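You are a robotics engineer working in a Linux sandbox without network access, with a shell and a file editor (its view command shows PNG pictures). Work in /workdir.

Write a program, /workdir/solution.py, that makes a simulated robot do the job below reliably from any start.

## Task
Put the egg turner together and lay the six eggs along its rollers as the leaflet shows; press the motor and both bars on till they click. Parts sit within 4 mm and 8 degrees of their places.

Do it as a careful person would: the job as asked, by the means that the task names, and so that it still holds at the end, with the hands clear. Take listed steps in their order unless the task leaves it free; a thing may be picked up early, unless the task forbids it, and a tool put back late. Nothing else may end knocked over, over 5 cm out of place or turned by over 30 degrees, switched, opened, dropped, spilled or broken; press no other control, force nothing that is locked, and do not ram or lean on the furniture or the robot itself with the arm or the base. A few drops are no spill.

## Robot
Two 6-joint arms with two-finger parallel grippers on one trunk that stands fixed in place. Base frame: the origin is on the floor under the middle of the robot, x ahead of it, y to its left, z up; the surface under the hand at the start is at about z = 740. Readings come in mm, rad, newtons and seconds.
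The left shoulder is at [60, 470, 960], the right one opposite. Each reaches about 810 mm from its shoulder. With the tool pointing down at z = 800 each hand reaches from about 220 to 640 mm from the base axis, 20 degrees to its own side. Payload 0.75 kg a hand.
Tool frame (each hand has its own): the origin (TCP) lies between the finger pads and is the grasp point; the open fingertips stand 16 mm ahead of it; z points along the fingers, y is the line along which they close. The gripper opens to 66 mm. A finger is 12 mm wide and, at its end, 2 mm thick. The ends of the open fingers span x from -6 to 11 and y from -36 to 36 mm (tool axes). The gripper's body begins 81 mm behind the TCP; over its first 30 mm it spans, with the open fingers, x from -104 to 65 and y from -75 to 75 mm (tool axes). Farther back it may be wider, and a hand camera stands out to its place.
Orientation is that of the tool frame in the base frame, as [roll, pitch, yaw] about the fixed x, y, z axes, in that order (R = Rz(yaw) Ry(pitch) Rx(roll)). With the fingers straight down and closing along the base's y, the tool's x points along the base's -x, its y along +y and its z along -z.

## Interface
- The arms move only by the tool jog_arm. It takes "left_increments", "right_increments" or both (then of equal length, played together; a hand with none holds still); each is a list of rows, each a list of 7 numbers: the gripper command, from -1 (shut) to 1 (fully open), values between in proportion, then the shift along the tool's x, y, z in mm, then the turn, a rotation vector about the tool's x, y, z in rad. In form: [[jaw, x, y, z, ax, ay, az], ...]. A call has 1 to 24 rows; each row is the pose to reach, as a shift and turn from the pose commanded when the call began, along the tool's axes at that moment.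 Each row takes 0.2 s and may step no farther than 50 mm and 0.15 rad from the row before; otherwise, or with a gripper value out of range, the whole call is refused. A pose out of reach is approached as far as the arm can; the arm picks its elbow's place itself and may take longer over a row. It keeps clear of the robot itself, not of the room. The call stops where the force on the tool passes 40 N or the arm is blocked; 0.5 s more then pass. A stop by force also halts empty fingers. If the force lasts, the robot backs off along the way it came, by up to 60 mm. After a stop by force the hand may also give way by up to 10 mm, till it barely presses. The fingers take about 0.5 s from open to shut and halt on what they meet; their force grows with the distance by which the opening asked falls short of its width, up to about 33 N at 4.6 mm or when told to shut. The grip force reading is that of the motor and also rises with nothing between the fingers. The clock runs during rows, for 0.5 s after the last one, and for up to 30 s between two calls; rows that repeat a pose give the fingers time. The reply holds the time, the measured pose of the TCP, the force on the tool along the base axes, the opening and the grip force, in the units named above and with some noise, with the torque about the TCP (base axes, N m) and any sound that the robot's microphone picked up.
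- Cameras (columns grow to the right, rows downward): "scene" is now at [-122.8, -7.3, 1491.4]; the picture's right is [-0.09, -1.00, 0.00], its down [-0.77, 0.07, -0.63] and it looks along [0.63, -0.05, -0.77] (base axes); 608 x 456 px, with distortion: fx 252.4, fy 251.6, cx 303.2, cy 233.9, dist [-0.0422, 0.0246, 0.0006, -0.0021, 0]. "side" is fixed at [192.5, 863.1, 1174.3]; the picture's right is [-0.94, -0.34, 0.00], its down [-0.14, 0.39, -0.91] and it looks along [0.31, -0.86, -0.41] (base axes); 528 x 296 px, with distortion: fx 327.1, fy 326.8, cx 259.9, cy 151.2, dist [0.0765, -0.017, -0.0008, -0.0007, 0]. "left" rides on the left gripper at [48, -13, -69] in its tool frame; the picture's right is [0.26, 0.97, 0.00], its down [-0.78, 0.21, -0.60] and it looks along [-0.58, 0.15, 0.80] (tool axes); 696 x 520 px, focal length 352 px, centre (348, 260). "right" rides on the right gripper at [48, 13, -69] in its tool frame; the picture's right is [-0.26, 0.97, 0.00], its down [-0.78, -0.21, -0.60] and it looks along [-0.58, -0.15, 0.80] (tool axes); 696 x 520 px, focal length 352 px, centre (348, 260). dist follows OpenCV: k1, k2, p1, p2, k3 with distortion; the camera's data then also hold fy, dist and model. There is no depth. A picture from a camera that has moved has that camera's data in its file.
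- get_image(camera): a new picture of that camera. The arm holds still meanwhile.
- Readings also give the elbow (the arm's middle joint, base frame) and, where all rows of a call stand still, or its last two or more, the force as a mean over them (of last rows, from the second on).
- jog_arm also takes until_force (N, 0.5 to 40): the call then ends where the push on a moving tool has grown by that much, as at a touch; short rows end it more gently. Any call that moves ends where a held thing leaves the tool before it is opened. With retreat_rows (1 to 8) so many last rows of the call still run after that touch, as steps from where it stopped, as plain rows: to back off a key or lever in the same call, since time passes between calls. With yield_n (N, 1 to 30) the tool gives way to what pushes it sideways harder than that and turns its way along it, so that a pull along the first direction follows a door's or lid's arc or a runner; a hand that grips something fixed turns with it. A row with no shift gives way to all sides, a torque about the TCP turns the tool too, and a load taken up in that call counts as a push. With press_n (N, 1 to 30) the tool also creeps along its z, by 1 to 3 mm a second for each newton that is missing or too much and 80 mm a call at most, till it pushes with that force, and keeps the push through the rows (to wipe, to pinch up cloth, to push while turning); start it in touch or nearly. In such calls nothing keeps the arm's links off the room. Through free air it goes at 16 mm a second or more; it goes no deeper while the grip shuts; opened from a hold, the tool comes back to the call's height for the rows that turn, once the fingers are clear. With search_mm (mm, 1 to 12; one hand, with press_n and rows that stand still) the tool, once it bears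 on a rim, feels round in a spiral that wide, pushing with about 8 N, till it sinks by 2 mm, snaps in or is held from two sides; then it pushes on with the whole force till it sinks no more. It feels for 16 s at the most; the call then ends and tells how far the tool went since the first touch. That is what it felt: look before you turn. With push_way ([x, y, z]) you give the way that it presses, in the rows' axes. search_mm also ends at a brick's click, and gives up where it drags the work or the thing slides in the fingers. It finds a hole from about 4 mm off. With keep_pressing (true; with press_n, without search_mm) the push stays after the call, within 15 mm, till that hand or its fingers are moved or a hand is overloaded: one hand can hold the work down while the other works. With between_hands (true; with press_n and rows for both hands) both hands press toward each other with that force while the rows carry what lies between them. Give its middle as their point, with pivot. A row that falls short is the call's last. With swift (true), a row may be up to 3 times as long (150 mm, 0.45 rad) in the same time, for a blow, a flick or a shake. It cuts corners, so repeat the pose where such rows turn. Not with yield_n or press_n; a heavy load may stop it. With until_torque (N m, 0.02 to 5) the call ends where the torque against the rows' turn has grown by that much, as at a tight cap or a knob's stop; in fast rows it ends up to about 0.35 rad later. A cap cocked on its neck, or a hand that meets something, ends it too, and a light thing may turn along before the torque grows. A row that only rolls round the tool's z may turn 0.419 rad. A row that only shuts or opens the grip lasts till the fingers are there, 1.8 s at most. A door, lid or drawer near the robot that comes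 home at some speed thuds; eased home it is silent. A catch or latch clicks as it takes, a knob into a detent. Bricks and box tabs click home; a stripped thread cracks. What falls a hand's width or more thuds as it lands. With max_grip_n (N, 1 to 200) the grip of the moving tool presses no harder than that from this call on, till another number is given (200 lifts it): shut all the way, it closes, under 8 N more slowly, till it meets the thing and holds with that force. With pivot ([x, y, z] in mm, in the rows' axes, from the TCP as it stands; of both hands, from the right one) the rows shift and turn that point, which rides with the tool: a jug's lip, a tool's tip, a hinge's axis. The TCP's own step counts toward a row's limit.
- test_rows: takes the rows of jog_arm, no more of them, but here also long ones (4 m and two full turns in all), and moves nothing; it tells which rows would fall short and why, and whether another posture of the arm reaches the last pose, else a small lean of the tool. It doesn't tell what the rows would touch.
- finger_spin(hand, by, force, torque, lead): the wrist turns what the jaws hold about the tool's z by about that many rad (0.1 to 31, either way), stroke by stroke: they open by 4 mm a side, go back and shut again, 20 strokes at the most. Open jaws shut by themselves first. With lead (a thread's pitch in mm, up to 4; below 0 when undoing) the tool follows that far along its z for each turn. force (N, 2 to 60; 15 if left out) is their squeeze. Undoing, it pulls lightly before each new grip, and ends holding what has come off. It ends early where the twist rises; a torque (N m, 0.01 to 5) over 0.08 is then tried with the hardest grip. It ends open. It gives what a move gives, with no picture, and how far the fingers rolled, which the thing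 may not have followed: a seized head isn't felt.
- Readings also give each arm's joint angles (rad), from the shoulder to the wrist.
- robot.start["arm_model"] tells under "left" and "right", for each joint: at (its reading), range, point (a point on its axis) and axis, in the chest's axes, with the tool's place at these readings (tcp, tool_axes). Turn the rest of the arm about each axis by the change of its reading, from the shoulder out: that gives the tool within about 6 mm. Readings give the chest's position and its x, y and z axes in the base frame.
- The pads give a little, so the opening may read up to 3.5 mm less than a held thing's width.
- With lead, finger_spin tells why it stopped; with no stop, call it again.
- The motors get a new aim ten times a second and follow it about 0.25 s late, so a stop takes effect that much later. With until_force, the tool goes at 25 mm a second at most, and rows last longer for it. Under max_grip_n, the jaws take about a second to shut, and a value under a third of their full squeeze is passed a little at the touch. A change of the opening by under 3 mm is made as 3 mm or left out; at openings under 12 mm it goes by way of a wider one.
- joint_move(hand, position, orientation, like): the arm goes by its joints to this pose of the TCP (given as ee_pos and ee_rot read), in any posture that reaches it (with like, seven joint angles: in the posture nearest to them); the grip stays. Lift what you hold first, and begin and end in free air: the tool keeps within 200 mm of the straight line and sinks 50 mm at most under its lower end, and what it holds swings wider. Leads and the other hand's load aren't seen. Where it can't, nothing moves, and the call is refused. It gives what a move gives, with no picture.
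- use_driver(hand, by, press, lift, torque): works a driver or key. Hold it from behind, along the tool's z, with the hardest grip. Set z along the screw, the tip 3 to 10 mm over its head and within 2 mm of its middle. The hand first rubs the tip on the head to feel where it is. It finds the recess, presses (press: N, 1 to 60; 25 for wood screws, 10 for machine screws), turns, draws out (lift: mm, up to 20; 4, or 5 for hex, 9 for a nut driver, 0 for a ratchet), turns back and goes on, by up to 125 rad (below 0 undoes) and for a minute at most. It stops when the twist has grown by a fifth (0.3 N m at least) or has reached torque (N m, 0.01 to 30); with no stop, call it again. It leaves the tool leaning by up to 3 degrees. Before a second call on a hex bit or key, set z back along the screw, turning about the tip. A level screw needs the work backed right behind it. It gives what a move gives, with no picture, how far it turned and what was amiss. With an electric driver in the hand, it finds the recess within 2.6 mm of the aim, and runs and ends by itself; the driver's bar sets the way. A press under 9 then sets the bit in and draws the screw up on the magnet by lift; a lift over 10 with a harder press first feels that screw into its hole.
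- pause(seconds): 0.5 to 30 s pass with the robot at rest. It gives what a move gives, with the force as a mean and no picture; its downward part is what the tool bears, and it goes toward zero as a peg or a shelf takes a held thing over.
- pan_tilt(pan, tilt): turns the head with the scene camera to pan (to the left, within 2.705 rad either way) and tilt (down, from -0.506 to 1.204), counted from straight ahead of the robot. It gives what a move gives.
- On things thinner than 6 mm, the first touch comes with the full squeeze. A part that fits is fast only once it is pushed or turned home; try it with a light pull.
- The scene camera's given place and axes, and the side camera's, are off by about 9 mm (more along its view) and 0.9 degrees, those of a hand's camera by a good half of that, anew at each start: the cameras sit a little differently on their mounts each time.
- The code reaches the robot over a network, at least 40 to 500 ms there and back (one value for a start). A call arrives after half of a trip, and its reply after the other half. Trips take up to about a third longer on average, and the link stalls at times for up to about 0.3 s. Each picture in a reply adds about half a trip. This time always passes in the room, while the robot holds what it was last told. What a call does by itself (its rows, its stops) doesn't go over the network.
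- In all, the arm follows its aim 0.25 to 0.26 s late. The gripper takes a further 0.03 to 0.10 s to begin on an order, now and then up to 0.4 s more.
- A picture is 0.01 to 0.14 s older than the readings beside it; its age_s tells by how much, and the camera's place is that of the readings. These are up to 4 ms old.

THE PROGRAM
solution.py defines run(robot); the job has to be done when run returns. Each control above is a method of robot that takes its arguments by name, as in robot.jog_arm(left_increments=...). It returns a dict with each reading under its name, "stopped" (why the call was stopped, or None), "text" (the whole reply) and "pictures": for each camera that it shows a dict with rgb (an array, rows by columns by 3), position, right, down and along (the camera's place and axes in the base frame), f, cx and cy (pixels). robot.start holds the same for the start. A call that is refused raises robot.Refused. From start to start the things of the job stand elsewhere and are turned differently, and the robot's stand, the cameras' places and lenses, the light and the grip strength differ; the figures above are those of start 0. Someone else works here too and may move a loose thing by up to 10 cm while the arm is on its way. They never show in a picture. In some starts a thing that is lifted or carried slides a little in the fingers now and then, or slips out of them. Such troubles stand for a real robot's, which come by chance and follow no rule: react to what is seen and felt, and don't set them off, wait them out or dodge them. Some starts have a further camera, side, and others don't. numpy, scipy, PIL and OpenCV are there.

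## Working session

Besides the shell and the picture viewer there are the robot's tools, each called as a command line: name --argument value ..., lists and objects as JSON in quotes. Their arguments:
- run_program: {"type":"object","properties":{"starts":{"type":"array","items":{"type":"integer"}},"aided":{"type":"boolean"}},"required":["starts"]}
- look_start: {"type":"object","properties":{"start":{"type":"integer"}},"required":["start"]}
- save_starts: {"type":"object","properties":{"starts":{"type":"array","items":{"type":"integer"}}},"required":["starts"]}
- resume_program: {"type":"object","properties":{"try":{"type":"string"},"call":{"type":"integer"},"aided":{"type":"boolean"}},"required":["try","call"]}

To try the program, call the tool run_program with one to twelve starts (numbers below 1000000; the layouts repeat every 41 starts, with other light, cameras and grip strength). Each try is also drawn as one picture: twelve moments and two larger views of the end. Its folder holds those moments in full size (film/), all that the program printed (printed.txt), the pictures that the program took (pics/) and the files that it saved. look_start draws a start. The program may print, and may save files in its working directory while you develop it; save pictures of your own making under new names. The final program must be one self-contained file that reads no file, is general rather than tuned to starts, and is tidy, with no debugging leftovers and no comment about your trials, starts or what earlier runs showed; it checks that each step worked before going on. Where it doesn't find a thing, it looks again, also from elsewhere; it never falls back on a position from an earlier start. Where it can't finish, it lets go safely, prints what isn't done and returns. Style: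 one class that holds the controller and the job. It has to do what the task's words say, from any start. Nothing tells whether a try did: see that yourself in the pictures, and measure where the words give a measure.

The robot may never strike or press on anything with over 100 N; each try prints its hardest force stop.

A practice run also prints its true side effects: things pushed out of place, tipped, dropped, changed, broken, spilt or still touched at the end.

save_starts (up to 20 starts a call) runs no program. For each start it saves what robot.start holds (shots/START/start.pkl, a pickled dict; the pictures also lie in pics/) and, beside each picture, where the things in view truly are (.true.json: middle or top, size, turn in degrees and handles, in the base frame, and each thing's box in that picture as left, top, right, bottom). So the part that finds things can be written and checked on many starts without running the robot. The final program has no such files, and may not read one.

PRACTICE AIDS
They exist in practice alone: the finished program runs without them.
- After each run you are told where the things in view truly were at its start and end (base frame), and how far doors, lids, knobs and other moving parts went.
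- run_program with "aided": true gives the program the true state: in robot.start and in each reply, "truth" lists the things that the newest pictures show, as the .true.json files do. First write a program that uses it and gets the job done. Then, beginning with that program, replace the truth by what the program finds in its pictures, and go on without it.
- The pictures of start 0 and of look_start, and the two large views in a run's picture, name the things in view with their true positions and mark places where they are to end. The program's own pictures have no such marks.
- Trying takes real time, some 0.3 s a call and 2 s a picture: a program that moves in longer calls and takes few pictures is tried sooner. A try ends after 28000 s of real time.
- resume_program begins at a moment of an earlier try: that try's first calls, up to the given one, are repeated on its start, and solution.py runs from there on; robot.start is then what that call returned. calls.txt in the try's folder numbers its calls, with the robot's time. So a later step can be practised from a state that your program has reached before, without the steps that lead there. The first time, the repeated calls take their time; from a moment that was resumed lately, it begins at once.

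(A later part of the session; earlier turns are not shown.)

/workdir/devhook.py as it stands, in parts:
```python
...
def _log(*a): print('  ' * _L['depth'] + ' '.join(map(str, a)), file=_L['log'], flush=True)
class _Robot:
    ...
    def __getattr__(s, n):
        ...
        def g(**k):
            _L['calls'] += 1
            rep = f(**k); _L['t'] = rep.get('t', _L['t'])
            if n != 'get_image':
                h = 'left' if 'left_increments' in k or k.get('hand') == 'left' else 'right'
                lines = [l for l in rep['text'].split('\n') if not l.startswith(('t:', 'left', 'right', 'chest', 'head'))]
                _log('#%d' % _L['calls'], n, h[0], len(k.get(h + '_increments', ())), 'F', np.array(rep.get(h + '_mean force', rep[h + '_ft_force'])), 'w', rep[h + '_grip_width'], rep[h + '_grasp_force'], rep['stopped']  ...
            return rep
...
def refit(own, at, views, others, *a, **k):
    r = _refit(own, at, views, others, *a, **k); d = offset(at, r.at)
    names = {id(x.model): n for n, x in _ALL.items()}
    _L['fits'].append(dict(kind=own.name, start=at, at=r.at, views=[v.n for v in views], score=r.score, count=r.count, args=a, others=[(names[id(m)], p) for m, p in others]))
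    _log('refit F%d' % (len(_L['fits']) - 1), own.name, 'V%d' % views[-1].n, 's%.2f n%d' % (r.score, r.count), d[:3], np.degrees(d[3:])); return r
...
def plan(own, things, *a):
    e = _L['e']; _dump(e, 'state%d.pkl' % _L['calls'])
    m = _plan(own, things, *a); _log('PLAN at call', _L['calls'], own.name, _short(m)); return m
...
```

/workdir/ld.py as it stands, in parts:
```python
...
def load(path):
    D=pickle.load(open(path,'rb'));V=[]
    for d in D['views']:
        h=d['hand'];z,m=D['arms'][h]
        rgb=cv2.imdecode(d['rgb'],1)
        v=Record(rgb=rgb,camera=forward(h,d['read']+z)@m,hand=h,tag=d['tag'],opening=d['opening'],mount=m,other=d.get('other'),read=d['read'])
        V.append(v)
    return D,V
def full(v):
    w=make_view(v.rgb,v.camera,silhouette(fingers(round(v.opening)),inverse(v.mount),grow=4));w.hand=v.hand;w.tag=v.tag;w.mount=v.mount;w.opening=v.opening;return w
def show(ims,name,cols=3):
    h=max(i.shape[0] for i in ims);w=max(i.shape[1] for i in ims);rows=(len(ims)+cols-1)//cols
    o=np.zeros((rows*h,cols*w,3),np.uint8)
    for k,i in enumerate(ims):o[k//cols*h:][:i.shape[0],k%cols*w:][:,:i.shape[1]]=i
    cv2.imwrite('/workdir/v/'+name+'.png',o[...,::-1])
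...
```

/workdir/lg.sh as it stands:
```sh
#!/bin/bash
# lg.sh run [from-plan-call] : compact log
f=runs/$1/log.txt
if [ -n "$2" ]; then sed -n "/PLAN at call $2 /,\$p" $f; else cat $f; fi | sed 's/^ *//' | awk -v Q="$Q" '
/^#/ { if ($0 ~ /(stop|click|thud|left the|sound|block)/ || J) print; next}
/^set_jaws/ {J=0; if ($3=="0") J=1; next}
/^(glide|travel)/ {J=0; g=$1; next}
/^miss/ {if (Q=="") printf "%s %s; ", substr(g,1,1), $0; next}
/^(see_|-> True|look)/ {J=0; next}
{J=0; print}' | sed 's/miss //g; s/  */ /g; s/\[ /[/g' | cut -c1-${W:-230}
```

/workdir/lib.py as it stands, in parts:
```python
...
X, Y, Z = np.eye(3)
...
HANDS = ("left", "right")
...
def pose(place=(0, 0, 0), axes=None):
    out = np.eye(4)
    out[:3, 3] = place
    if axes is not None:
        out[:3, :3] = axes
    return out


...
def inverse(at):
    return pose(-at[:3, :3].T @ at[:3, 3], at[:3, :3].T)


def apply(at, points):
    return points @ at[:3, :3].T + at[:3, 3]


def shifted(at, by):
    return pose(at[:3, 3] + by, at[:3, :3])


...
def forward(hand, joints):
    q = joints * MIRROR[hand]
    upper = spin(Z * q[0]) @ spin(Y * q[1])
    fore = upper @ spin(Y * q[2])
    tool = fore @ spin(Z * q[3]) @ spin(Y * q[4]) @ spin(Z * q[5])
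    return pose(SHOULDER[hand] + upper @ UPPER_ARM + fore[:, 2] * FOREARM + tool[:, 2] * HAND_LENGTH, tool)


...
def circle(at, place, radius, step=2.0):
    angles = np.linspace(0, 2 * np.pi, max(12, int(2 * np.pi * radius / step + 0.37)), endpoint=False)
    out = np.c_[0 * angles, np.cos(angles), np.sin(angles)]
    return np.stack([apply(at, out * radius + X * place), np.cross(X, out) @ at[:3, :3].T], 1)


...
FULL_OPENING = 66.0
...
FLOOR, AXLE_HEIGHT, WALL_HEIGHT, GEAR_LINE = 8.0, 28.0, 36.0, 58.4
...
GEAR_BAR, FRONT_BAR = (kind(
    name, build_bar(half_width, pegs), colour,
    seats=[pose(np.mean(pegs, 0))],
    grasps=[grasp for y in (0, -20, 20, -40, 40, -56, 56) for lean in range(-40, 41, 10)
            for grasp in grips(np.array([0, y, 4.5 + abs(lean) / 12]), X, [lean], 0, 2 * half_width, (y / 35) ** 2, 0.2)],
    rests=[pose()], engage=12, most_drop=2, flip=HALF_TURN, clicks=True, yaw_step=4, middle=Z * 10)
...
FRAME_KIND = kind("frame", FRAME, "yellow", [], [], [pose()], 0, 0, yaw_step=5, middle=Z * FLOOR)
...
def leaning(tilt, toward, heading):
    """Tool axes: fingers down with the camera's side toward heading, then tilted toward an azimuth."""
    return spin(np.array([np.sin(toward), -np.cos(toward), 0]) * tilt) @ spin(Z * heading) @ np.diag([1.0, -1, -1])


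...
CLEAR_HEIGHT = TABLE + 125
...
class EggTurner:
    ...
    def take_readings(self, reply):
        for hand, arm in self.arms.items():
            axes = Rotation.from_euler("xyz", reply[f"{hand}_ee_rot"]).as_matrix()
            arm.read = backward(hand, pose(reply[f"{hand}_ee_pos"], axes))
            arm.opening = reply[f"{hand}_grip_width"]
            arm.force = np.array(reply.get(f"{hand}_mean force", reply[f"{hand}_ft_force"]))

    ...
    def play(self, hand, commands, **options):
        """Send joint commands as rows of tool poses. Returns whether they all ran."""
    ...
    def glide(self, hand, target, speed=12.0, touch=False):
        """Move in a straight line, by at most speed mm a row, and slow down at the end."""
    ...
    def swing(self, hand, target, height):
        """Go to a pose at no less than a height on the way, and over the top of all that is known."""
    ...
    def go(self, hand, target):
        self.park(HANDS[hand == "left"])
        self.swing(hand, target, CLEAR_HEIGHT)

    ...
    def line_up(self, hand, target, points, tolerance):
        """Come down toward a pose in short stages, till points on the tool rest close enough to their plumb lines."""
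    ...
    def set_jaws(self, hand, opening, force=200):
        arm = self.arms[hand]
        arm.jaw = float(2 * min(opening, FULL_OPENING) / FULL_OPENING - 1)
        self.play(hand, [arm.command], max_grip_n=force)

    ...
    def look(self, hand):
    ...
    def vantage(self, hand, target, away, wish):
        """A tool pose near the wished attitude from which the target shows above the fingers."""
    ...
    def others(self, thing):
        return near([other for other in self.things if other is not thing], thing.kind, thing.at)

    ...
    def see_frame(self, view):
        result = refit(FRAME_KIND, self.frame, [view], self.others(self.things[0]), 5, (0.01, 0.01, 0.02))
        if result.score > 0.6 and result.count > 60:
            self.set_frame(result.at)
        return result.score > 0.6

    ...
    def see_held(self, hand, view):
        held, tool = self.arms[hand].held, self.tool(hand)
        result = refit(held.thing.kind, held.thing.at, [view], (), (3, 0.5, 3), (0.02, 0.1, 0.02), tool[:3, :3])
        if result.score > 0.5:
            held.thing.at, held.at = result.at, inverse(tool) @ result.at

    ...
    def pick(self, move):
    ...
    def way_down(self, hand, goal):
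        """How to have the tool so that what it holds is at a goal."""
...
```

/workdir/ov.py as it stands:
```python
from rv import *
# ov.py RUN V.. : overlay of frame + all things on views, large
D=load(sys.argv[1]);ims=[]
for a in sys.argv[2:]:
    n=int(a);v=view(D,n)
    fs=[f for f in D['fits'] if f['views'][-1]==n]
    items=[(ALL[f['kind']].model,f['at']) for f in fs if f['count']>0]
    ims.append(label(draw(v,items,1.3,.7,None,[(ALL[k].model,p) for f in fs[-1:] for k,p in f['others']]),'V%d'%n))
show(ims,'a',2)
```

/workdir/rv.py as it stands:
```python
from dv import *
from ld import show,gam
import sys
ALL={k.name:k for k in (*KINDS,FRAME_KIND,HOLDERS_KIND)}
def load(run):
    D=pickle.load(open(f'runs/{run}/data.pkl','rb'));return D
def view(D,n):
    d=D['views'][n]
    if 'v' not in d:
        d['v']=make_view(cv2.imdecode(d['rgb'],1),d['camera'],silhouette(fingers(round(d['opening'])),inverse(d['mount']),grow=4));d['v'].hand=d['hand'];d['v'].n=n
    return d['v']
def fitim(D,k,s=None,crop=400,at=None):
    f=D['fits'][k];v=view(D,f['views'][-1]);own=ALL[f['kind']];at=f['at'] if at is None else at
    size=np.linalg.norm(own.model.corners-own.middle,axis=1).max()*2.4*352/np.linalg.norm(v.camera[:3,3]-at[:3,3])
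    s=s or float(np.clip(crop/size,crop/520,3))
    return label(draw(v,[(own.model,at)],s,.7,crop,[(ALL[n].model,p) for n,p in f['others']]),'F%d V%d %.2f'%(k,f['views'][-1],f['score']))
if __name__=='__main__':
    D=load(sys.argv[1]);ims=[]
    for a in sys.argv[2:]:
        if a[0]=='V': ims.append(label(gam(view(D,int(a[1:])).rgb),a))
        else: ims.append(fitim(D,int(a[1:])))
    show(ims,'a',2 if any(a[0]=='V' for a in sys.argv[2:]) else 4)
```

View /workdir/v/a.png

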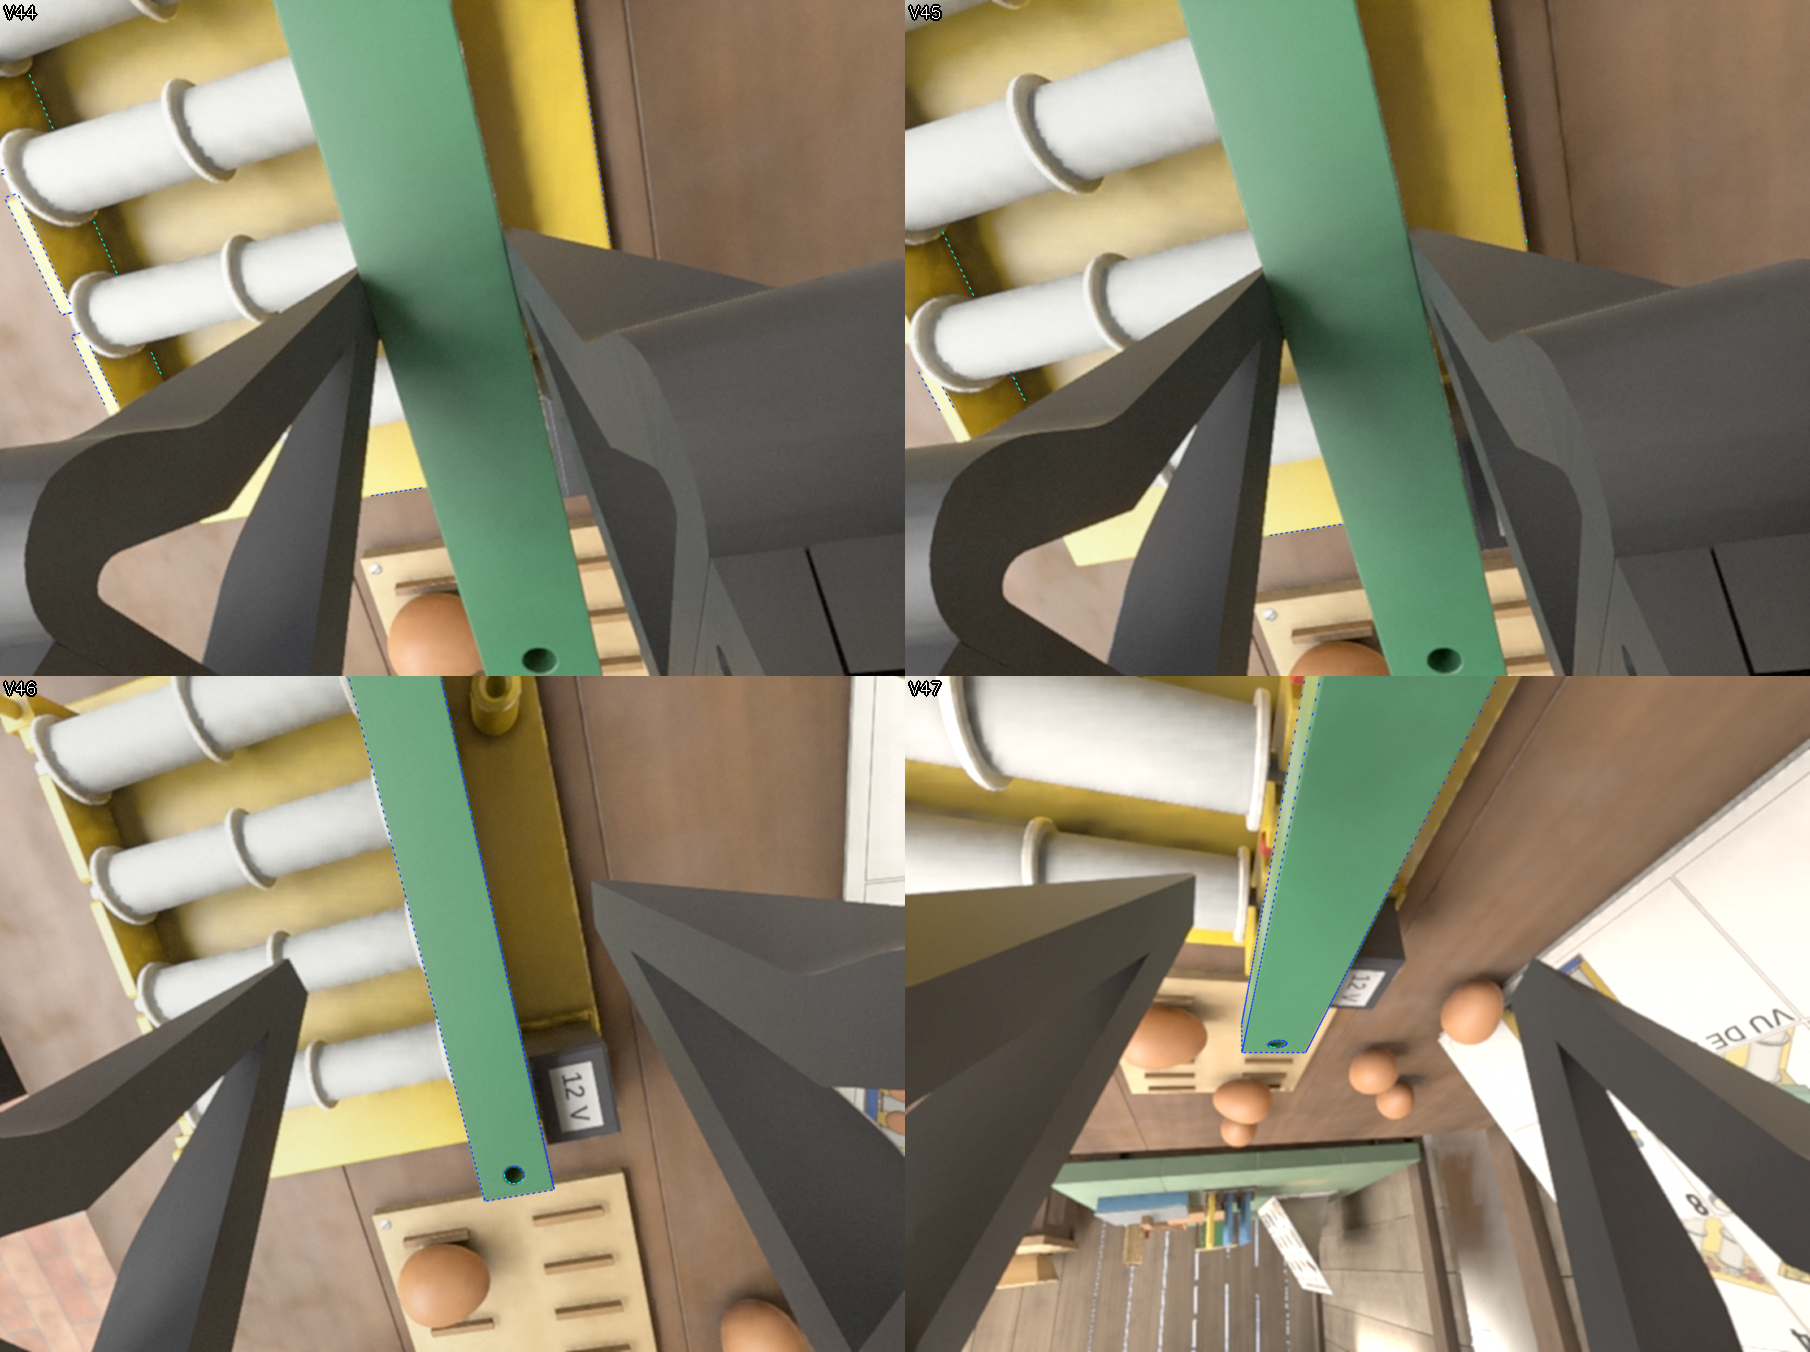

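```bash
cd /workdir && ./lg.sh 016_start0 318 | grep -v "stops so far" | head -32; grep -n "snap" runs/016_start0/log.txt | cut -c1-250; cat > build.py <<'E'
import glob,sys
def text(): return ''.join(open(f).read() for f in sorted(glob.glob('/workdir/src/*.py')))
open('/workdir/lib.py','w').write(text())
if len(sys.argv)>1:
    t=text()
    if sys.argv[1]=='dev': t+='\n\n'+open('/workdir/devhook.py').read()
    for f in sys.argv[2:]: t+='\n\n'+open(f).read()
    open('/workdir/solution.py','w').write(t)
E
sed -i "s/lines = \[l for l in rep\['text'\].split('\\\\n') if not l.startswith(('t:', 'left', 'right', 'chest', 'head'))\]/lines = [l for l in rep['text'].split('\\\\n') if not l.startswith(('t:', 'left', 'right', 'chest', 'head')) and 'stops so far' not in l]/" devhook.py; grep -n "stops so far" devhook.py | cut -c1-100; grep "stops so far" runs/016_start0/log.txt | head -3
```

```text
PLAN at call 318 motor move(right motor[329.7 -457.9 741.6] [561. -103.4 749. ] g20 c0.4 pick0.1 o56 place0.3 l0.5)
pick move(right motor[329.7 -457.9 741.6] [561. -103.4 749. ] g20 c0.4 pick0.1 o56 place0.3 l0.5) 
g [-0.3 0.2 -1.4] [-0.3 0.3 -1.1]; t [0.8 1. -0.4] [1.6 -3.5 -4.8]; t [0.9 0.5 1.7] [3. -3.9 3.7]; g [1.1 0.5 0.4] [0.1 -0.8 0.2]; refit F66 motor V35 s0.88 n279 [1.2 -0.6 -0.1] [-0. -0.6 -0.4]
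t [0.2 0. 1.1] [1.5 -2.3 -0.2]; refit F67 motor V36 s0.86 n554 [0.4 0.4 0.9] [0.6 -0.6 0.2]
line_up right <[335.1 -452.2 800.2] t9> [[3.5 0. 16. ]] 1.00 
g [0.5 -0.6 -0.1] [-3.2 3.7 -1. ]; lower right <[335.1 -452.2 782.3] t9> 
g [1. 0. 0.3] [2.3 -4.5 2.5]; -> 0.31
#331 jog_arm r 1 F [2.5 0.2 4.1] w 43.2 33.2 
g [-1.2 -0.1 -2.1] [0.9 9.3 -3.2]; -> move(right motor[331.9 -458.2 740.9] [561. -103.4 749. ] g20 c0.4 pick0.1 o56 place0.3 l0.5)
place move(right motor[331.9 -458.2 740.9] [561. -103.4 749. ] g20 c0.4 pick0.1 o56 place0.3 l0.5) 
way_down right <[561. -103.4 749. ] t179> 
-> way(<[553.8 -103.1 790.8] t9> c0.3 o55 l0.5)
g [-0.5 0.3 -2.2] [1.2 0. 3.3]; t [-0.9 -0.5 -3.4] [1.4 9.6 -2.7]; g [-0.1 0.3 -0.5] [3.2 2.6 -2.6]; refit F68 motor V37 s0.89 n230 [-0.4 -0.1 0.7] [-0.5 -0.1 -0.1]
refit F69 frame V37 s0.85 n417 [1.2 1.3 0.3] [0.2 -0.3 0.1]
way_down right <[562.3 -102. 749.5] t179> 
-> way(<[555.4 -102.1 790.5] t9> c0.3 o55 l0.5)
t [2.1 0.6 5.3] [8. -8. -3.1]; g [-0.8 -1.5 -4.8] [-5.6 1.2 -1. ]; refit F70 motor V38 s0.88 n230 [0. -0. 0.1] [-0. -0. -0.]
refit F71 frame V38 s0.85 n624 [0.3 0. 0.5] [0.2 -0.3 -0.1]
line_up right <[555.3 -102.3 821. ] t10> arr 0.70 
g [0.6 -2. -1.6] [-4.6 7.3 -2. ]; g [0. -1. -2.2] [-2.9 2.4 -4.3]; g [-0.3 0.2 1. ] [2.2 2. 3.6]; lower right <[555.3 -102.3 791.5] t10> 
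g [-0.1 -0.1 0.1] [1.8 1.8 0.8]; -> 0.08
g [0.1 -0.5 4.1] [2.4 -6.5 1. ]; refit F72 frame V39 s0.83 n559 [-0.2 -0.1 -0.5] [-0.2 0.1 0. ]
refit F73 motor V39 s0.85 n262 [-0.1 -0. 0.2] [0.1 -0.1 0.2]
press motor[562.3 -102.1 750.3] 
t [-0.4 -0.6 -2.4] [-2.8 -0.1 -2.7]; refit F74 frame V40 s0.83 n486 [0.2 -0.4 0.3] [-0.1 -0. -0. ]
refit F75 motor V40 s0.85 n244 [-0. -0. -0.1] [-0.2 -0.1 0.1]
#352 jog_arm r 1 F [-2.6 -1.9 0.9] w 0.0 25.7 
g [0.2 -0.7 0.1] [2. 2.3 1.4]; g [-0. 0.8 0.6] [-1.1 -1. 0.6]; #359 jog_arm r 2 F [-9. -6.8 -0.4] w 0.0 0.0 stopped in row 2 (right hand): the force on the tool passed its limit at 40 N (the readings are from after the stop); the 
refit F76 frame V41 s0.81 n508 [-0.4 -0. -0.2] [0.1 0. -0. ]
refit F77 motor V41 s0.86 n245 [0.8 -0.1 -0.5] [-0.1 -0.3 0. ]
fit_parts wide bar (t=718)
PLAN at call 363 wide bar move(right wide bar[312. -2.3 740.8] [529.9 -4. 785.8] g31 c2.1 pick0.5 o42 place1.2 l0.5)
940:      #356 jog_arm r 2 F [ 9.2  6.  17.7] w 0.0 25.7  heard: snap
16:                lines = [l for l in rep['text'].split('\n') if not l.startswith(('t:', 'left', 'r
      #359 jog_arm r 2 F [-9.  -6.8 -0.4] w 0.0 0.0 stopped in row 2 (right hand): the force on the tool passed its limit at 40 N (the readings are from after the stop); the commanded pose is now the measured one stops so far: 1, the hardest at 40 N | stopped in row 2 (right hand): the force on the tool passed its limit at 40 N (the readings are from after the stop); the commanded pose is now the measured one
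      #360 jog_arm r 1 F [3.2 1.9 0.9] w 0.0 0.1  stops so far: 1, the hardest at 40 N
        #361 jog_arm r 11 F [-1.3 -1.4 -3.6] w 0.0 0.0  stops so far: 1, the hardest at 40 N
```

```bash
cd /workdir && python - <<'E'
import re
s=open('devhook.py').read()
s=s.replace("""if not l.startswith(('t:', 'left', 'right', 'chest', 'head')) and 'stops so far' not in l]""","""if not l.startswith(('t:', 'left', 'right', 'chest', 'head', 'stop'))]""")
s=s.replace("rep['stopped'] or '', ' | '.join(lines)[:300])","(rep['stopped'] or '')[:110], ' | '.join(lines)[:200])")
open('devhook.py','w').write(s)
E
cat > exp1.py <<'E'
def _work(self):
    own = GEAR_BAR
    move = self.pick(plan(own, self.things, self.frame, self.things[1].at, self.tall))
    hand, thing, arm = move.hand, move.thing, self.arms[move.hand]
    other = HANDS[hand == "left"]
    seat = inverse(self.frame) @ move.goal
    self.go(hand, shifted(self.way_down(hand, move.goal).tool, Z * (own.engage + 35)))
    view = self.look(hand); self.see_held(hand, view); self.see_frame(view)
    way = self.way_down(hand, self.frame @ seat)
    seat = inverse(self.frame) @ way.tool @ arm.held.at
    self.swing(hand, shifted(way.tool, Z * (own.engage + 9)), 0)
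    view = self.look(hand); self.see_held(hand, view); self.see_frame(view)
    tool = self.frame @ seat @ inverse(arm.held.at)
    self.set_jaws(other, FULL_OPENING)
    spot = apply(self.frame, np.array([GEAR_LINE - 20, 100, 50.]))
    self.swing(other, self.vantage(other, spot, 230, leaning(np.radians(35), -np.pi / 2 + 0.5, np.pi / 2 + 0.5)), CLEAR_HEIGHT)
    def side():
        v = self.look(other)
        f = refit(FRAME_KIND, self.frame, [v], self.others(self.things[0]), 5, (0.01, 0.01, 0.02))
        b = refit(own, thing.at, [v], (), 5, (0.03, 0.03, 0.03))
        rel = inverse(f.at) @ b.at; mine = inverse(self.frame) @ self.tool(hand) @ arm.held.at
        for nm, r in (('side', rel), ('own', mine)):
            _log('REL', nm, apply(r, np.array([[0, -122.2, 0], [0, 122.2, 0.]])).round(1).tolist())
    self.line_up(hand, shifted(tool, Z * (own.engage + 1)), apply(arm.held.at, own.skin), 0.7)
    for h in (15, 13, 11, 9, 7, 4, 1):
        if h < 15: self.glide(hand, shifted(tool, Z * h), speed=2, touch=True)
        _log('H', h, arm.force); thing.at = self.tool(hand) @ arm.held.at; side()
    self.set_jaws(hand, way.opening); side()
EggTurner.work = _work
E
python build.py dev exp1.py; echo /workdir/runs/016_start0/state363.pkl > resume.txt
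```

```text
(no output)
```

resume_program --try "016_start0" --call 363

```text
start 0: the program ran to its end; ended at 799 s after 47 calls; force stops 1, the hardest at 40 N; side effects: none; picture: runs/017_start0/film.png
truly, at the start (base frame, mm): egg roller middle [443.0, 347.0, 768.0], turned -90.0 degrees; egg roller middle [443.0, 299.0, 768.0], turned -90.0 degrees; egg roller middle [443.0, 251.0, 768.0], turned -90.0 degrees; egg roller middle [443.0, 203.0, 768.0], turned -90.0 degrees; idler gear middle [647.0, 330.0, 753.0], turned 36.0 degrees; idler gear middle [549.0, 427.0, 753.0], turned 37.0 degrees; idler gear middle [603.0, 415.0, 753.0], turned -67.0 degrees; dial thermometer middle [387.0, -300.0, 758.0], turned 163.0 degrees; pullet egg middle [469.0, -204.0, 768.0], turned -90.0 degrees; pullet egg middle [634.0, -286.0, 760.0], turned 170.0 degrees; pullet egg middle [527.0, -336.0, 767.0], turned 108.0 degrees; pullet egg middle [689.0, -367.0, 760.0], turned 3.0 degrees; pullet egg middle [670.0, -171.0, 759.0], turned 152.0 degrees; pullet egg middle [533.0, -462.0, 760.0], turned -1.0 degrees; turner motor middle [337.0, -447.0, 761.0], turned 148.0 degrees; wide gear bar middle [306.0, 0.0, 747.0], turned -92.0 degrees
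truly, at the end (base frame, mm): egg roller middle [449.0, 41.0, 768.0], turned -90.0 degrees; egg roller middle [447.0, 98.0, 768.0], turned -90.0 degrees; egg roller middle [448.0, -14.0, 768.0], turned -90.0 degrees; egg roller middle [448.0, -70.0, 768.0], turned -90.0 degrees; idler gear middle [523.0, -42.0, 768.0], turned 91.0 degrees; idler gear middle [524.0, 14.0, 768.0], turned 90.0 degrees; idler gear middle [525.0, 70.0, 768.0], turned -90.0 degrees; dial thermometer middle [387.0, -300.0, 758.0], turned 163.0 degrees; pullet egg middle [469.0, -204.0, 768.0], turned -90.0 degrees; pullet egg middle [634.0, -286.0, 760.0], turned 170.0 degrees; pullet egg middle [527.0, -336.0, 767.0], turned 108.0 degrees; pullet egg middle [689.0, -367.0, 760.0], turned 3.0 degrees; pullet egg middle [670.0, -171.0, 759.0], turned 152.0 degrees; pullet egg middle [533.0, -462.0, 760.0], turned -1.0 degrees; turner motor middle [547.0, -98.0, 769.0], turned -90.0 degrees; wide gear bar middle [526.0, 4.0, 802.0], turned -90.0 degrees
calls 410 views 12 t 798.7 cpu 3
```

```bash
cd /workdir && grep -E "REL|H [0-9]|refit|look" runs/017_start0/log.txt | sed 's/^ *//' | cut -c1-150; python ov.py 017_start0 4 6 7 10
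```

```text
look V0
refit F0 wide bar V0 s1.00 n235 [-0.4  1.1  1.1] [ 0.   0.5 -0.2]
refit F1 frame V0 s0.65 n253 [ 0.7 -0.6  0. ] [ 0.  -0.7 -0.2]
refit F2 holders V0 s0.00 n0 [0. 0. 0.] [0. 0. 0.]
look V1
refit F3 wide bar V1 s1.00 n479 [0.2 0.2 0.5] [ 0.1  0.3 -0. ]
look V2
refit F4 wide bar V2 s0.96 n179 [-0.5 -0.1 -0.5] [-0.2  0.1  0.5]
refit F5 frame V2 s0.95 n133 [-1.2  1.9  0.2] [0.1 0.3 0.2]
look V3
refit F6 wide bar V3 s0.96 n179 [-0.  -0.2 -0.2] [-0. -0.  0.]
refit F7 frame V3 s0.93 n71 [-0.1 -0.4  0.1] [0.2 0.1 0.1]
H 15 [-10.3  -8.6   0.1]
look V4
refit F8 frame V4 s0.79 n293 [-0.5  0.4 -1.9] [-0.1  0.2  0.2]
refit F9 wide bar V4 s0.86 n389 [-0.9  0.3  0.7] [ 0.4  1.6 -0.6]
REL side [[56.9, -121.0, 63.8], [59.4, 123.4, 65.8]]
REL own [[59.1, -120.6, 62.0], [58.5, 123.8, 62.0]]
H 13 [ 8.2  6.5 -2.5]
look V5
refit F10 frame V5 s0.78 n294 [-0.5  0.3 -2. ] [-0.1  0.1  0.2]
refit F11 wide bar V5 s0.85 n391 [-1.4  0.4  1.4] [ 0.2  1.7 -0.6]
REL side [[57.9, -120.7, 65.1], [60.7, 123.7, 67.9]]
REL own [[60.6, -120.6, 62.1], [60.0, 123.8, 63.7]]
H 11 [-4.4 -3.3  0.3]
look V6
refit F12 frame V6 s0.79 n289 [-0.4  0.3 -1.9] [-0.1  0.2  0.2]
refit F13 wide bar V6 s0.85 n398 [-0.1  0.8 -0.6] [ 1.1  1.4 -0.1]
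REL side [[60.5, -119.8, 58.8], [60.2, 124.5, 65.4]]
REL own [[61.0, -120.0, 59.7], [59.5, 124.4, 61.4]]
H 9 [-1.2 -1.6  6.2]
look V7
refit F14 frame V7 s0.80 n279 [-0.3  0.3 -2.1] [-0.1  0.2  0.1]
refit F15 wide bar V7 s0.86 n398 [ 1.1  0.1 -2.2] [0.4 1.3 0.2]
REL side [[61.0, -121.0, 52.0], [59.5, 123.3, 55.3]]
REL own [[59.7, -120.6, 52.9], [58.3, 123.7, 54.1]]
H 7 [-8.5 -7.3  0.8]
look V8
refit F16 frame V8 s0.79 n282 [-0.5  0.4 -2. ] [-0.1  0.2  0.2]
refit F17 wide bar V8 s0.87 n398 [ 0.9  0.3 -1.8] [0.5 1.3 0.1]
REL side [[61.1, -120.5, 52.2], [59.8, 123.9, 55.8]]
REL own [[60.1, -120.2, 53.1], [58.6, 124.2, 54.0]]
H 4 [ 2.2  0.5 10. ]
look V9
refit F18 frame V9 s0.77 n287 [-0.5  0.4 -2.1] [-0.1  0.2  0.2]
refit F19 wide bar V9 s0.87 n398 [-0.6  0.4 -0.8] [-0.6  1.8 -0.1]
REL side [[60.3, -119.4, 54.4], [60.9, 125.0, 56.1]]
REL own [[61.3, -119.1, 51.7], [60.4, 125.3, 55.5]]
H 1 [-0.1 -1.1  6.6]
look V10
refit F20 frame V10 s0.80 n285 [-0.5  0.3 -2.2] [-0.2  0.2  0.2]
refit F21 wide bar V10 s0.86 n397 [-0.6  0.3 -0.6] [-0.6  1.8 -0.3]
REL side [[59.9, -119.1, 54.6], [61.1, 125.3, 56.2]]
REL own [[61.1, -118.7, 51.9], [60.4, 125.7, 55.3]]
look V11
refit F22 frame V11 s0.77 n287 [-0.5  0.4 -2. ] [-0.1  0.2  0.2]
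refit F23 wide bar V11 s0.83 n397 [-0.7  0.3 -0.5] [-0.6  1.5 -0.4]
REL side [[59.6, -119.0, 54.8], [61.2, 125.4, 55.8]]
REL own [[60.8, -118.3, 51.5], [59.9, 126.0, 55.4]]
```

View /workdir/v/a.png

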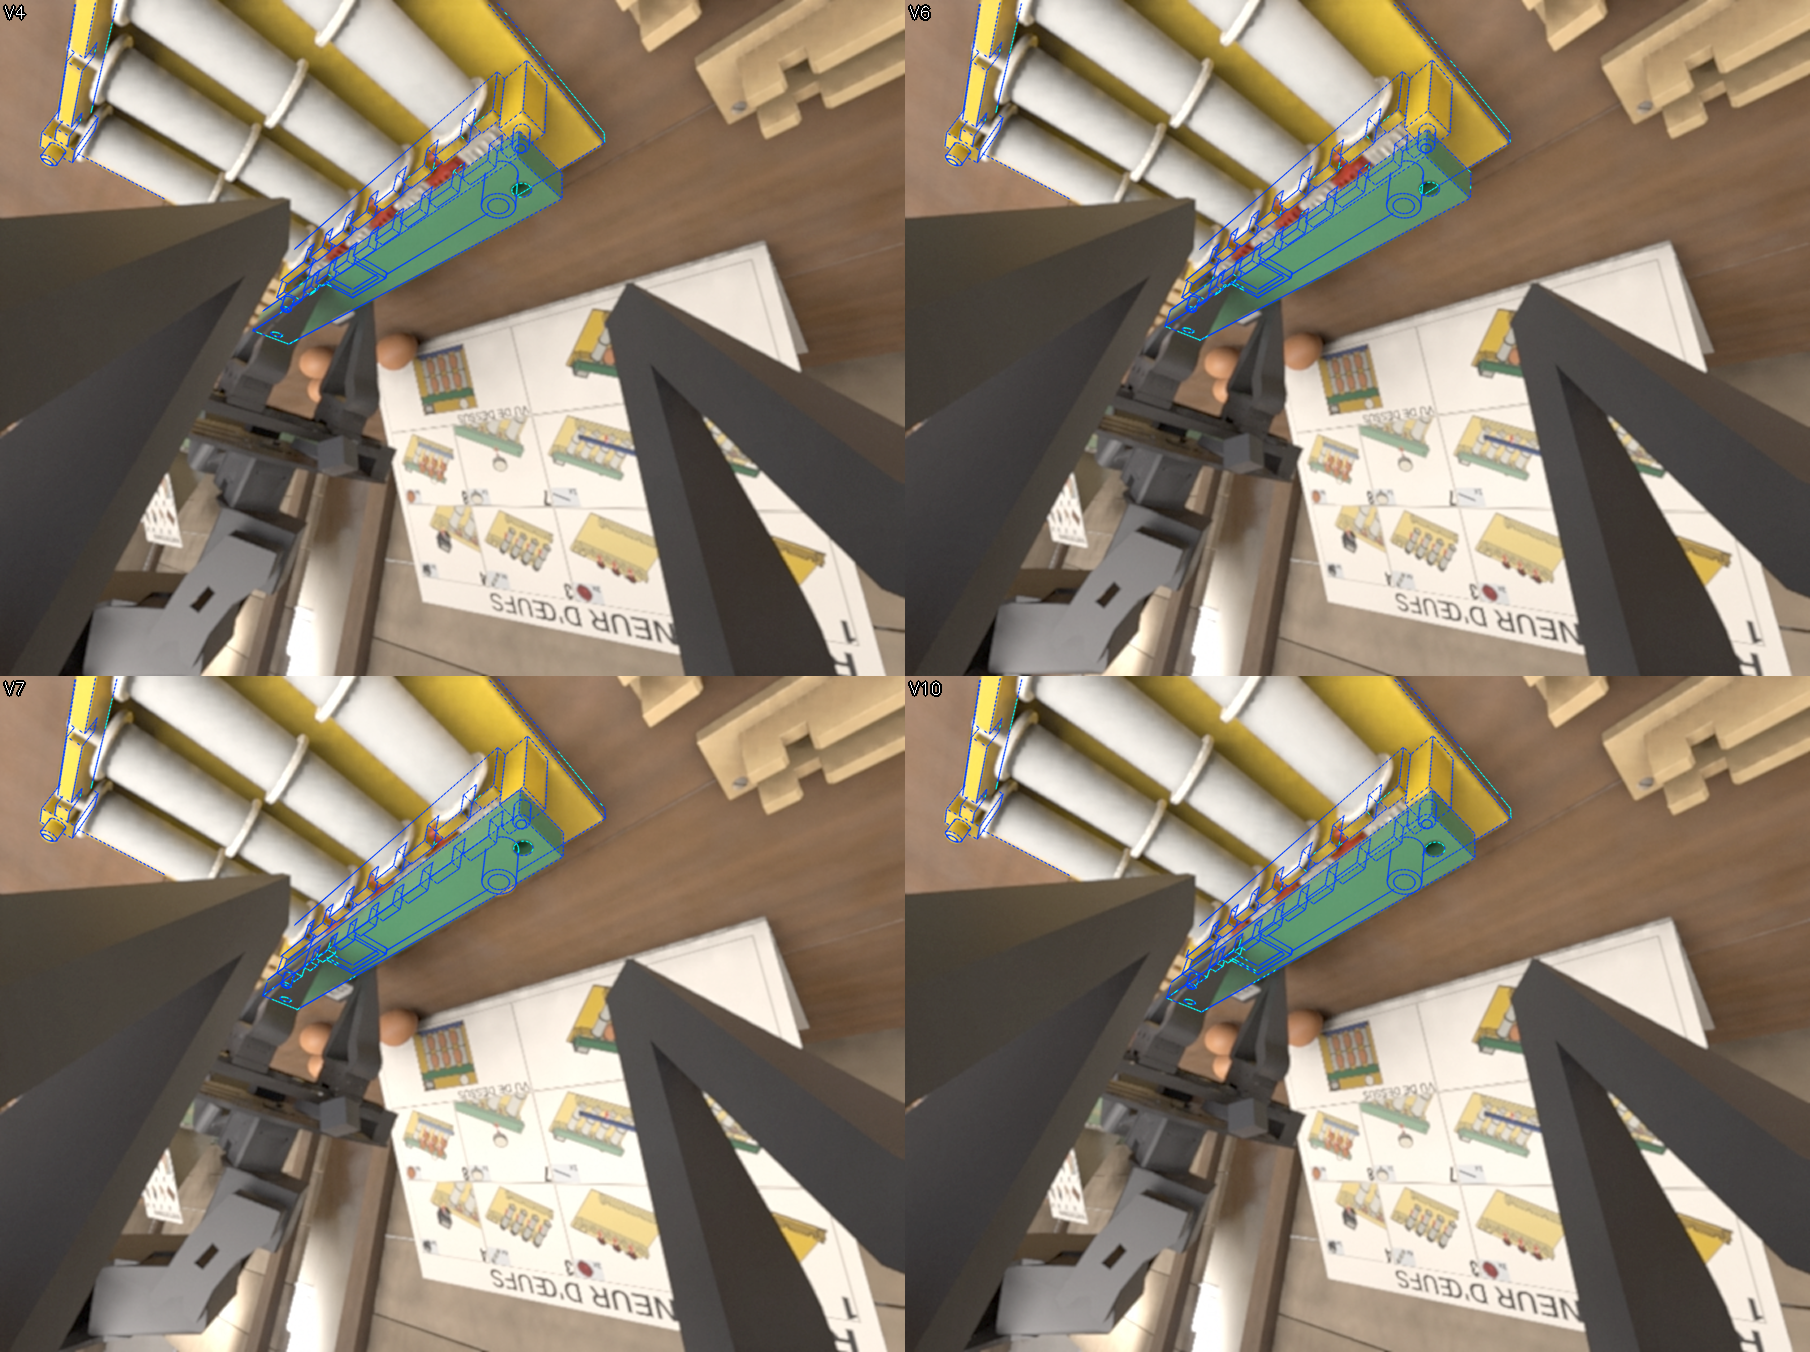

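```bash
cd /workdir && cat > exp2.py <<'E'
def _work(self):
    hand='right'; arm=self.arms[hand]
    at=pose((528,-29,880),leaning(np.radians(20),np.pi/2,np.pi/2))
    self.go(hand,at)
    out=[]
    def step(tag,d,n=1):
        self.play(hand,[arm.command+d*(k+1)/n for k in range(n)]); out.append((tag,arm.command.copy(),arm.read.copy(),arm.force.copy()))
    d=np.array([1,3,2,1,1,1])*1e-3
    for k in range(14): step('A',d)
    for k in range(28): step('A',-d)
    for k in range(28): step('A',d)
    for k in range(3): step('W',0*d)
    self.take_readings(self.robot.pause(seconds=10)); out.append(('P',arm.command.copy(),arm.read.copy(),arm.force.copy()))
    for k in range(10):
        step('Bu',-25*d,3); step('Bd',25*d,8)
    for k in range(10):
        step('Cu',-25*d,3); step('Cd',25*d,1)
    pickle.dump(out,open('js.pkl','wb'))
EggTurner.work = _work
E
python build.py dev exp2.py
```

```text
(no output)
```

resume_program --try "016_start0" --call 363

```text
start 0: the program ran to its end; ended at 868 s after 117 calls; force stops 0; side effects: none; picture: runs/018_start0/film.png
truly, at the start (base frame, mm): egg roller middle [443.0, 347.0, 768.0], turned -90.0 degrees; egg roller middle [443.0, 299.0, 768.0], turned -90.0 degrees; egg roller middle [443.0, 251.0, 768.0], turned -90.0 degrees; egg roller middle [443.0, 203.0, 768.0], turned -90.0 degrees; idler gear middle [647.0, 330.0, 753.0], turned 36.0 degrees; idler gear middle [549.0, 427.0, 753.0], turned 37.0 degrees; idler gear middle [603.0, 415.0, 753.0], turned -67.0 degrees; dial thermometer middle [387.0, -300.0, 758.0], turned 163.0 degrees; pullet egg middle [469.0, -204.0, 768.0], turned -90.0 degrees; pullet egg middle [634.0, -286.0, 760.0], turned 170.0 degrees; pullet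 egg middle [527.0, -336.0, 767.0], turned 108.0 degrees; pullet egg middle [689.0, -367.0, 760.0], turned 3.0 degrees; pullet egg middle [670.0, -171.0, 759.0], turned 152.0 degrees; pullet egg middle [533.0, -462.0, 760.0], turned -1.0 degrees; turner motor middle [337.0, -447.0, 761.0], turned 148.0 degrees; wide gear bar middle [306.0, 0.0, 747.0], turned -92.0 degrees
truly, at the end (base frame, mm): egg roller middle [449.0, 41.0, 768.0], turned -90.0 degrees; egg roller middle [446.0, 98.0, 768.0], turned -90.0 degrees; egg roller middle [448.0, -14.0, 768.0], turned -90.0 degrees; egg roller middle [448.0, -70.0, 768.0], turned -90.0 degrees; idler gear middle [523.0, -42.0, 768.0], turned 91.0 degrees; idler gear middle [524.0, 14.0, 768.0], turned 90.0 degrees; idler gear middle [525.0, 70.0, 768.0], turned -90.0 degrees; dial thermometer middle [387.0, -300.0, 758.0], turned 163.0 degrees; pullet egg middle [469.0, -204.0, 768.0], turned -90.0 degrees; pullet egg middle [634.0, -286.0, 760.0], turned 170.0 degrees; pullet egg middle [527.0, -336.0, 767.0], turned 108.0 degrees; pullet egg middle [689.0, -367.0, 760.0], turned 3.0 degrees; pullet egg middle [670.0, -171.0, 759.0], turned 152.0 degrees; turner motor middle [547.0, -98.0, 769.0], turned -90.0 degrees; wide gear bar middle [306.0, 0.0, 747.0], turned -92.0 degrees; narrow axle bar middle [267.0, 315.0, 747.0], turned -90.0 degrees
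calls 480 views 0 t 868.3 cpu 1
```

```bash
cd /workdir && cat > plot.py <<'E'
import cv2,numpy as np
def plot(series,w=600,h=280,title=''):
    im=np.full((h,w,3),255,np.uint8);X=np.concatenate([s[0] for s in series]);Y=np.concatenate([s[1] for s in series])
    x0,x1,y0,y1=X.min(),X.max()+1e-9,Y.min(),Y.max()+1e-9
    f=lambda x,y:(int(40+(x-x0)/(x1-x0)*(w-50)),int(h-20-(y-y0)/(y1-y0)*(h-35)))
    st=[s for s in (.1,.2,.5,1,2,5,10,20,50,100,200) if (y1-y0)/s<12][0]
    for y in np.arange(np.ceil(y0/st)*st,y1,st): cv2.line(im,f(x0,y),f(x1,y),(225,225,225));cv2.putText(im,'%g'%round(y,2),(2,f(x0,y)[1]+4),0,.38,(0,0,0))
    st=[s for s in (.1,.2,.5,1,2,5,10,20,50,100,200) if (x1-x0)/s<14][0]
    for x in np.arange(np.ceil(x0/st)*st,x1,st): cv2.line(im,f(x,y0),f(x,y1),(225,225,225));cv2.putText(im,'%g'%round(x,2),(f(x,y0)[0]-8,h-5),0,.38,(0,0,0))
    for k,s in enumerate(series):
        c=[(200,0,0),(0,0,220),(0,150,0),(150,0,150),(0,140,140),(90,90,90)][k%6];p=[f(x,y) for x,y in zip(s[0],s[1])]
        for a in p: cv2.circle(im,a,2,c,-1)
        if len(s)<3:
            for a,b in zip(p,p[1:]): cv2.line(im,a,b,c,1,cv2.LINE_AA)
    cv2.putText(im,title,(45,12),0,.45,(0,0,0));return im
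E
python - <<'E'
import pickle,numpy as np
from plot import plot
from ld import show
o=pickle.load(open('runs/018_start0/js.pkl','rb'))
C=np.array([x[1] for x in o])*1e3;R=np.array([x[2] for x in o])*1e3;T=np.array([x[0] for x in o])
print(C[0]/1e3)
a=np.isin(T,['A','W','P'])
show([plot([(np.arange(a.sum()),C[a,j]-C[0,j]),(np.arange(a.sum()),R[a,j]-C[0,j])],title='q%d'%j) for j in range(6)],'a',3)
np.set_printoptions(precision=1,suppress=True,linewidth=200)
for t in ('Bd','Bu','Cd','Cu'): print(t);print((R-C)[T==t].T)
E
```

```text
[0.7  1.08 0.41 0.24 1.43 2.25]
Bd
[[ -5.3  -4.5  -3.2  -3.4  -3.   -5.3  -1.2  -7.3  -3.5  -5.9]
 [-34.8 -18.1 -26.6 -21.8 -22.4 -23.1 -18.1 -19.4 -12.8 -18.5]
 [ 49.5   8.9  35.6  21.2  12.9  26.7  18.2  25.4  12.7  19.3]
 [ -1.4  -4.5  -4.5  -3.4  -5.3  -2.9  -7.8  -2.5  -3.8  -4.5]
 [-29.1  -8.3 -23.8 -19.  -16.8 -19.6 -16.  -18.1  -9.  -15.4]
 [ -8.1  -3.9  -6.   -5.2  -6.2  -6.1   1.5 -10.5  -5.1  -5.7]]
Bu
[[  0.6  -1.6   0.9   5.9  -1.3   1.   -2.    1.9  -2.5   0.9]
 [ 17.5  26.   -0.5  18.4  17.   32.4  52.8  25.4  36.5  45.1]
 [ 30.2  14.7  65.1  32.7  27.9   5.  -37.9  23.2  -4.9 -25. ]
 [  0.7   3.9  -0.6  -4.    1.2   2.4   2.9   1.    1.6  -2.5]
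 [-12.1  -4.4 -31.  -12.5 -15.4  -9.3  20.5  -7.7   2.1  12.2]
 [ -2.9  -3.9  -6.2   4.6  -3.9  -2.   -0.1  -4.   -1.4   4.8]]
Cd
[[ -0.9  -3.6  -7.5  -2.7  -3.6  -6.9  -5.   -5.3  -1.9  -5.2]
 [-30.5 -33.4 -29.8 -22.5 -44.2 -12.2 -20.9 -45.9 -41.6 -26.1]
 [ 31.4  41.4  31.5  26.1  53.3 -12.4  28.   60.3  56.8  12.5]
 [-10.3  -3.7  -2.7  -5.5  -2.6  -8.9  -8.   -7.4  -4.8 -12. ]
 [-22.6 -27.9 -21.7 -19.5 -38.8   2.1 -21.2 -38.9 -38.3 -17.7]
 [ -4.9 -11.2 -12.7  -7.  -11.9  -6.7  -9.6 -14.8 -11.1  -8.3]]
Cu
[[  3.    0.5   1.5  -2.6   2.6   0.4  -1.   -0.4   2.2  -0.9]
 [ 21.2   9.8  12.1 -10.5  -7.4  42.5  11.2 -20.7 -17.1  18.6]
 [ 28.6  38.7  54.9  86.2  79.4 -10.8  40.3 100.7 103.4  34.7]
 [  1.1   0.6  -0.4  -0.7   1.8   0.6   0.1   3.2  -0.9  -1.7]
 [-13.2 -22.4 -28.1 -46.2 -42.1   7.5 -23.3 -51.5 -44.9 -16.2]
 [ -0.3  -0.9  -4.4 -11.7  -8.3   2.2  -4.9  -8.3  -5.2  -5.4]]
```

View /workdir/v/a.png

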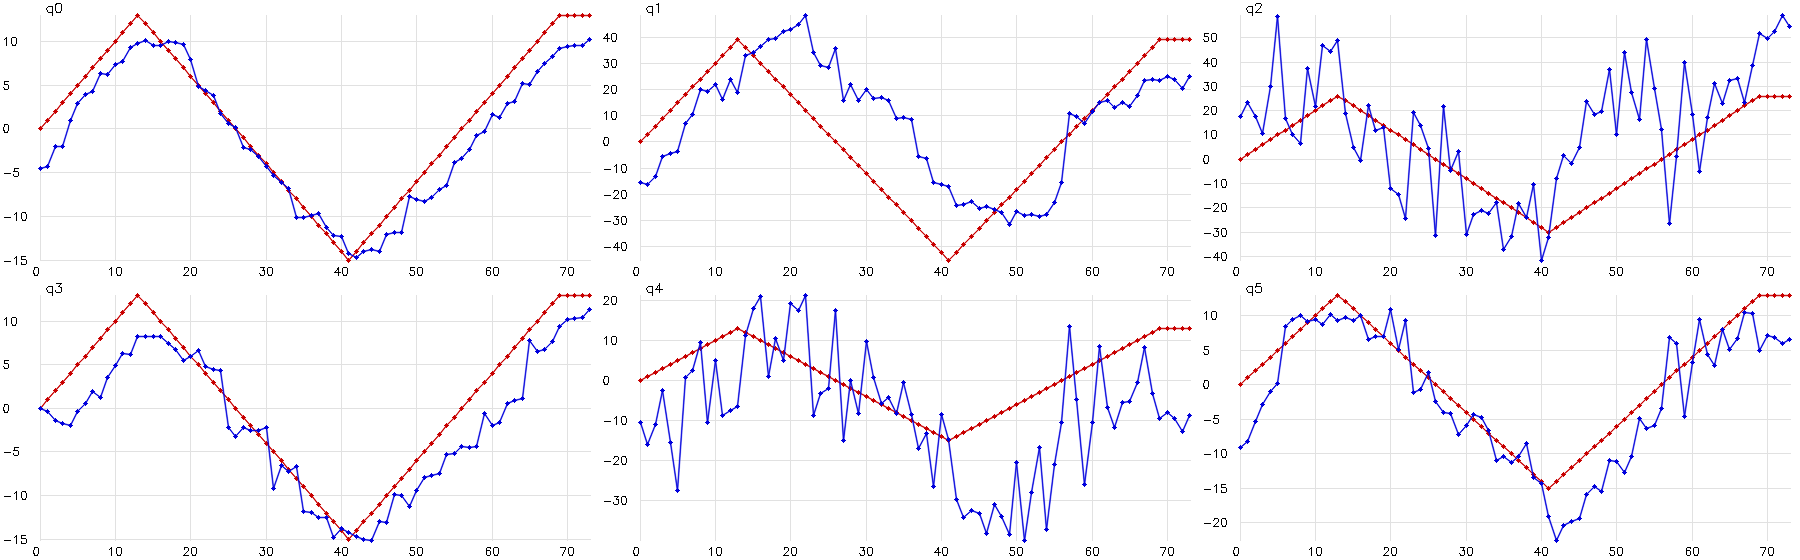

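```bash
cd /workdir && cat > exp2.py <<'E'
def _work(self):
    hand='right'; arm=self.arms[hand]
    at=pose((528,-60,860),leaning(np.radians(40),np.pi/2-.3,np.pi/2))
    self.go(hand,at)
    out=[]
    def rec(tag): out.append((tag,arm.command.copy(),arm.read.copy(),arm.force.copy()))
    def step(tag,d,n=1,hold=0,**k):
        self.play(hand,[arm.command+d*(k+1)/n for k in range(n)]+[arm.command+d]*hold,**k); rec(tag)
    d=np.array([1,3,2,1,1,1])*1e-3
    for k in range(20): step('W1',0*d)
    for k in range(12): step('W8',0*d,8)
    for k in range(6): self.take_readings(self.robot.pause(seconds=1)); rec('P')
    for k in range(12): step('Bu',-12*d,3); step('Bd',12*d,8)
    for k in range(12): step('Cu',-12*d,3); step('Cd',12*d,8,8)
    for k in range(12): step('Du',-12*d,3); step('Dd',12*d,2,until_force=30)
    c=arm.command.copy()
    for k in range(12):
        step('Eu',-12*d,3); at=forward(hand,c)
        self.take_readings(self.robot.joint_move(hand=hand, position=at[:3, 3].tolist(), orientation=Rotation.from_matrix(at[:3, :3]).as_euler("xyz").tolist(), like=np.insert(c, 2, 0).tolist())); arm.command=c.copy(); rec('Ed')
    pickle.dump(out,open('js.pkl','wb'))
EggTurner.work = _work
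E
python build.py dev exp2.py
```

```text
(no output)
```

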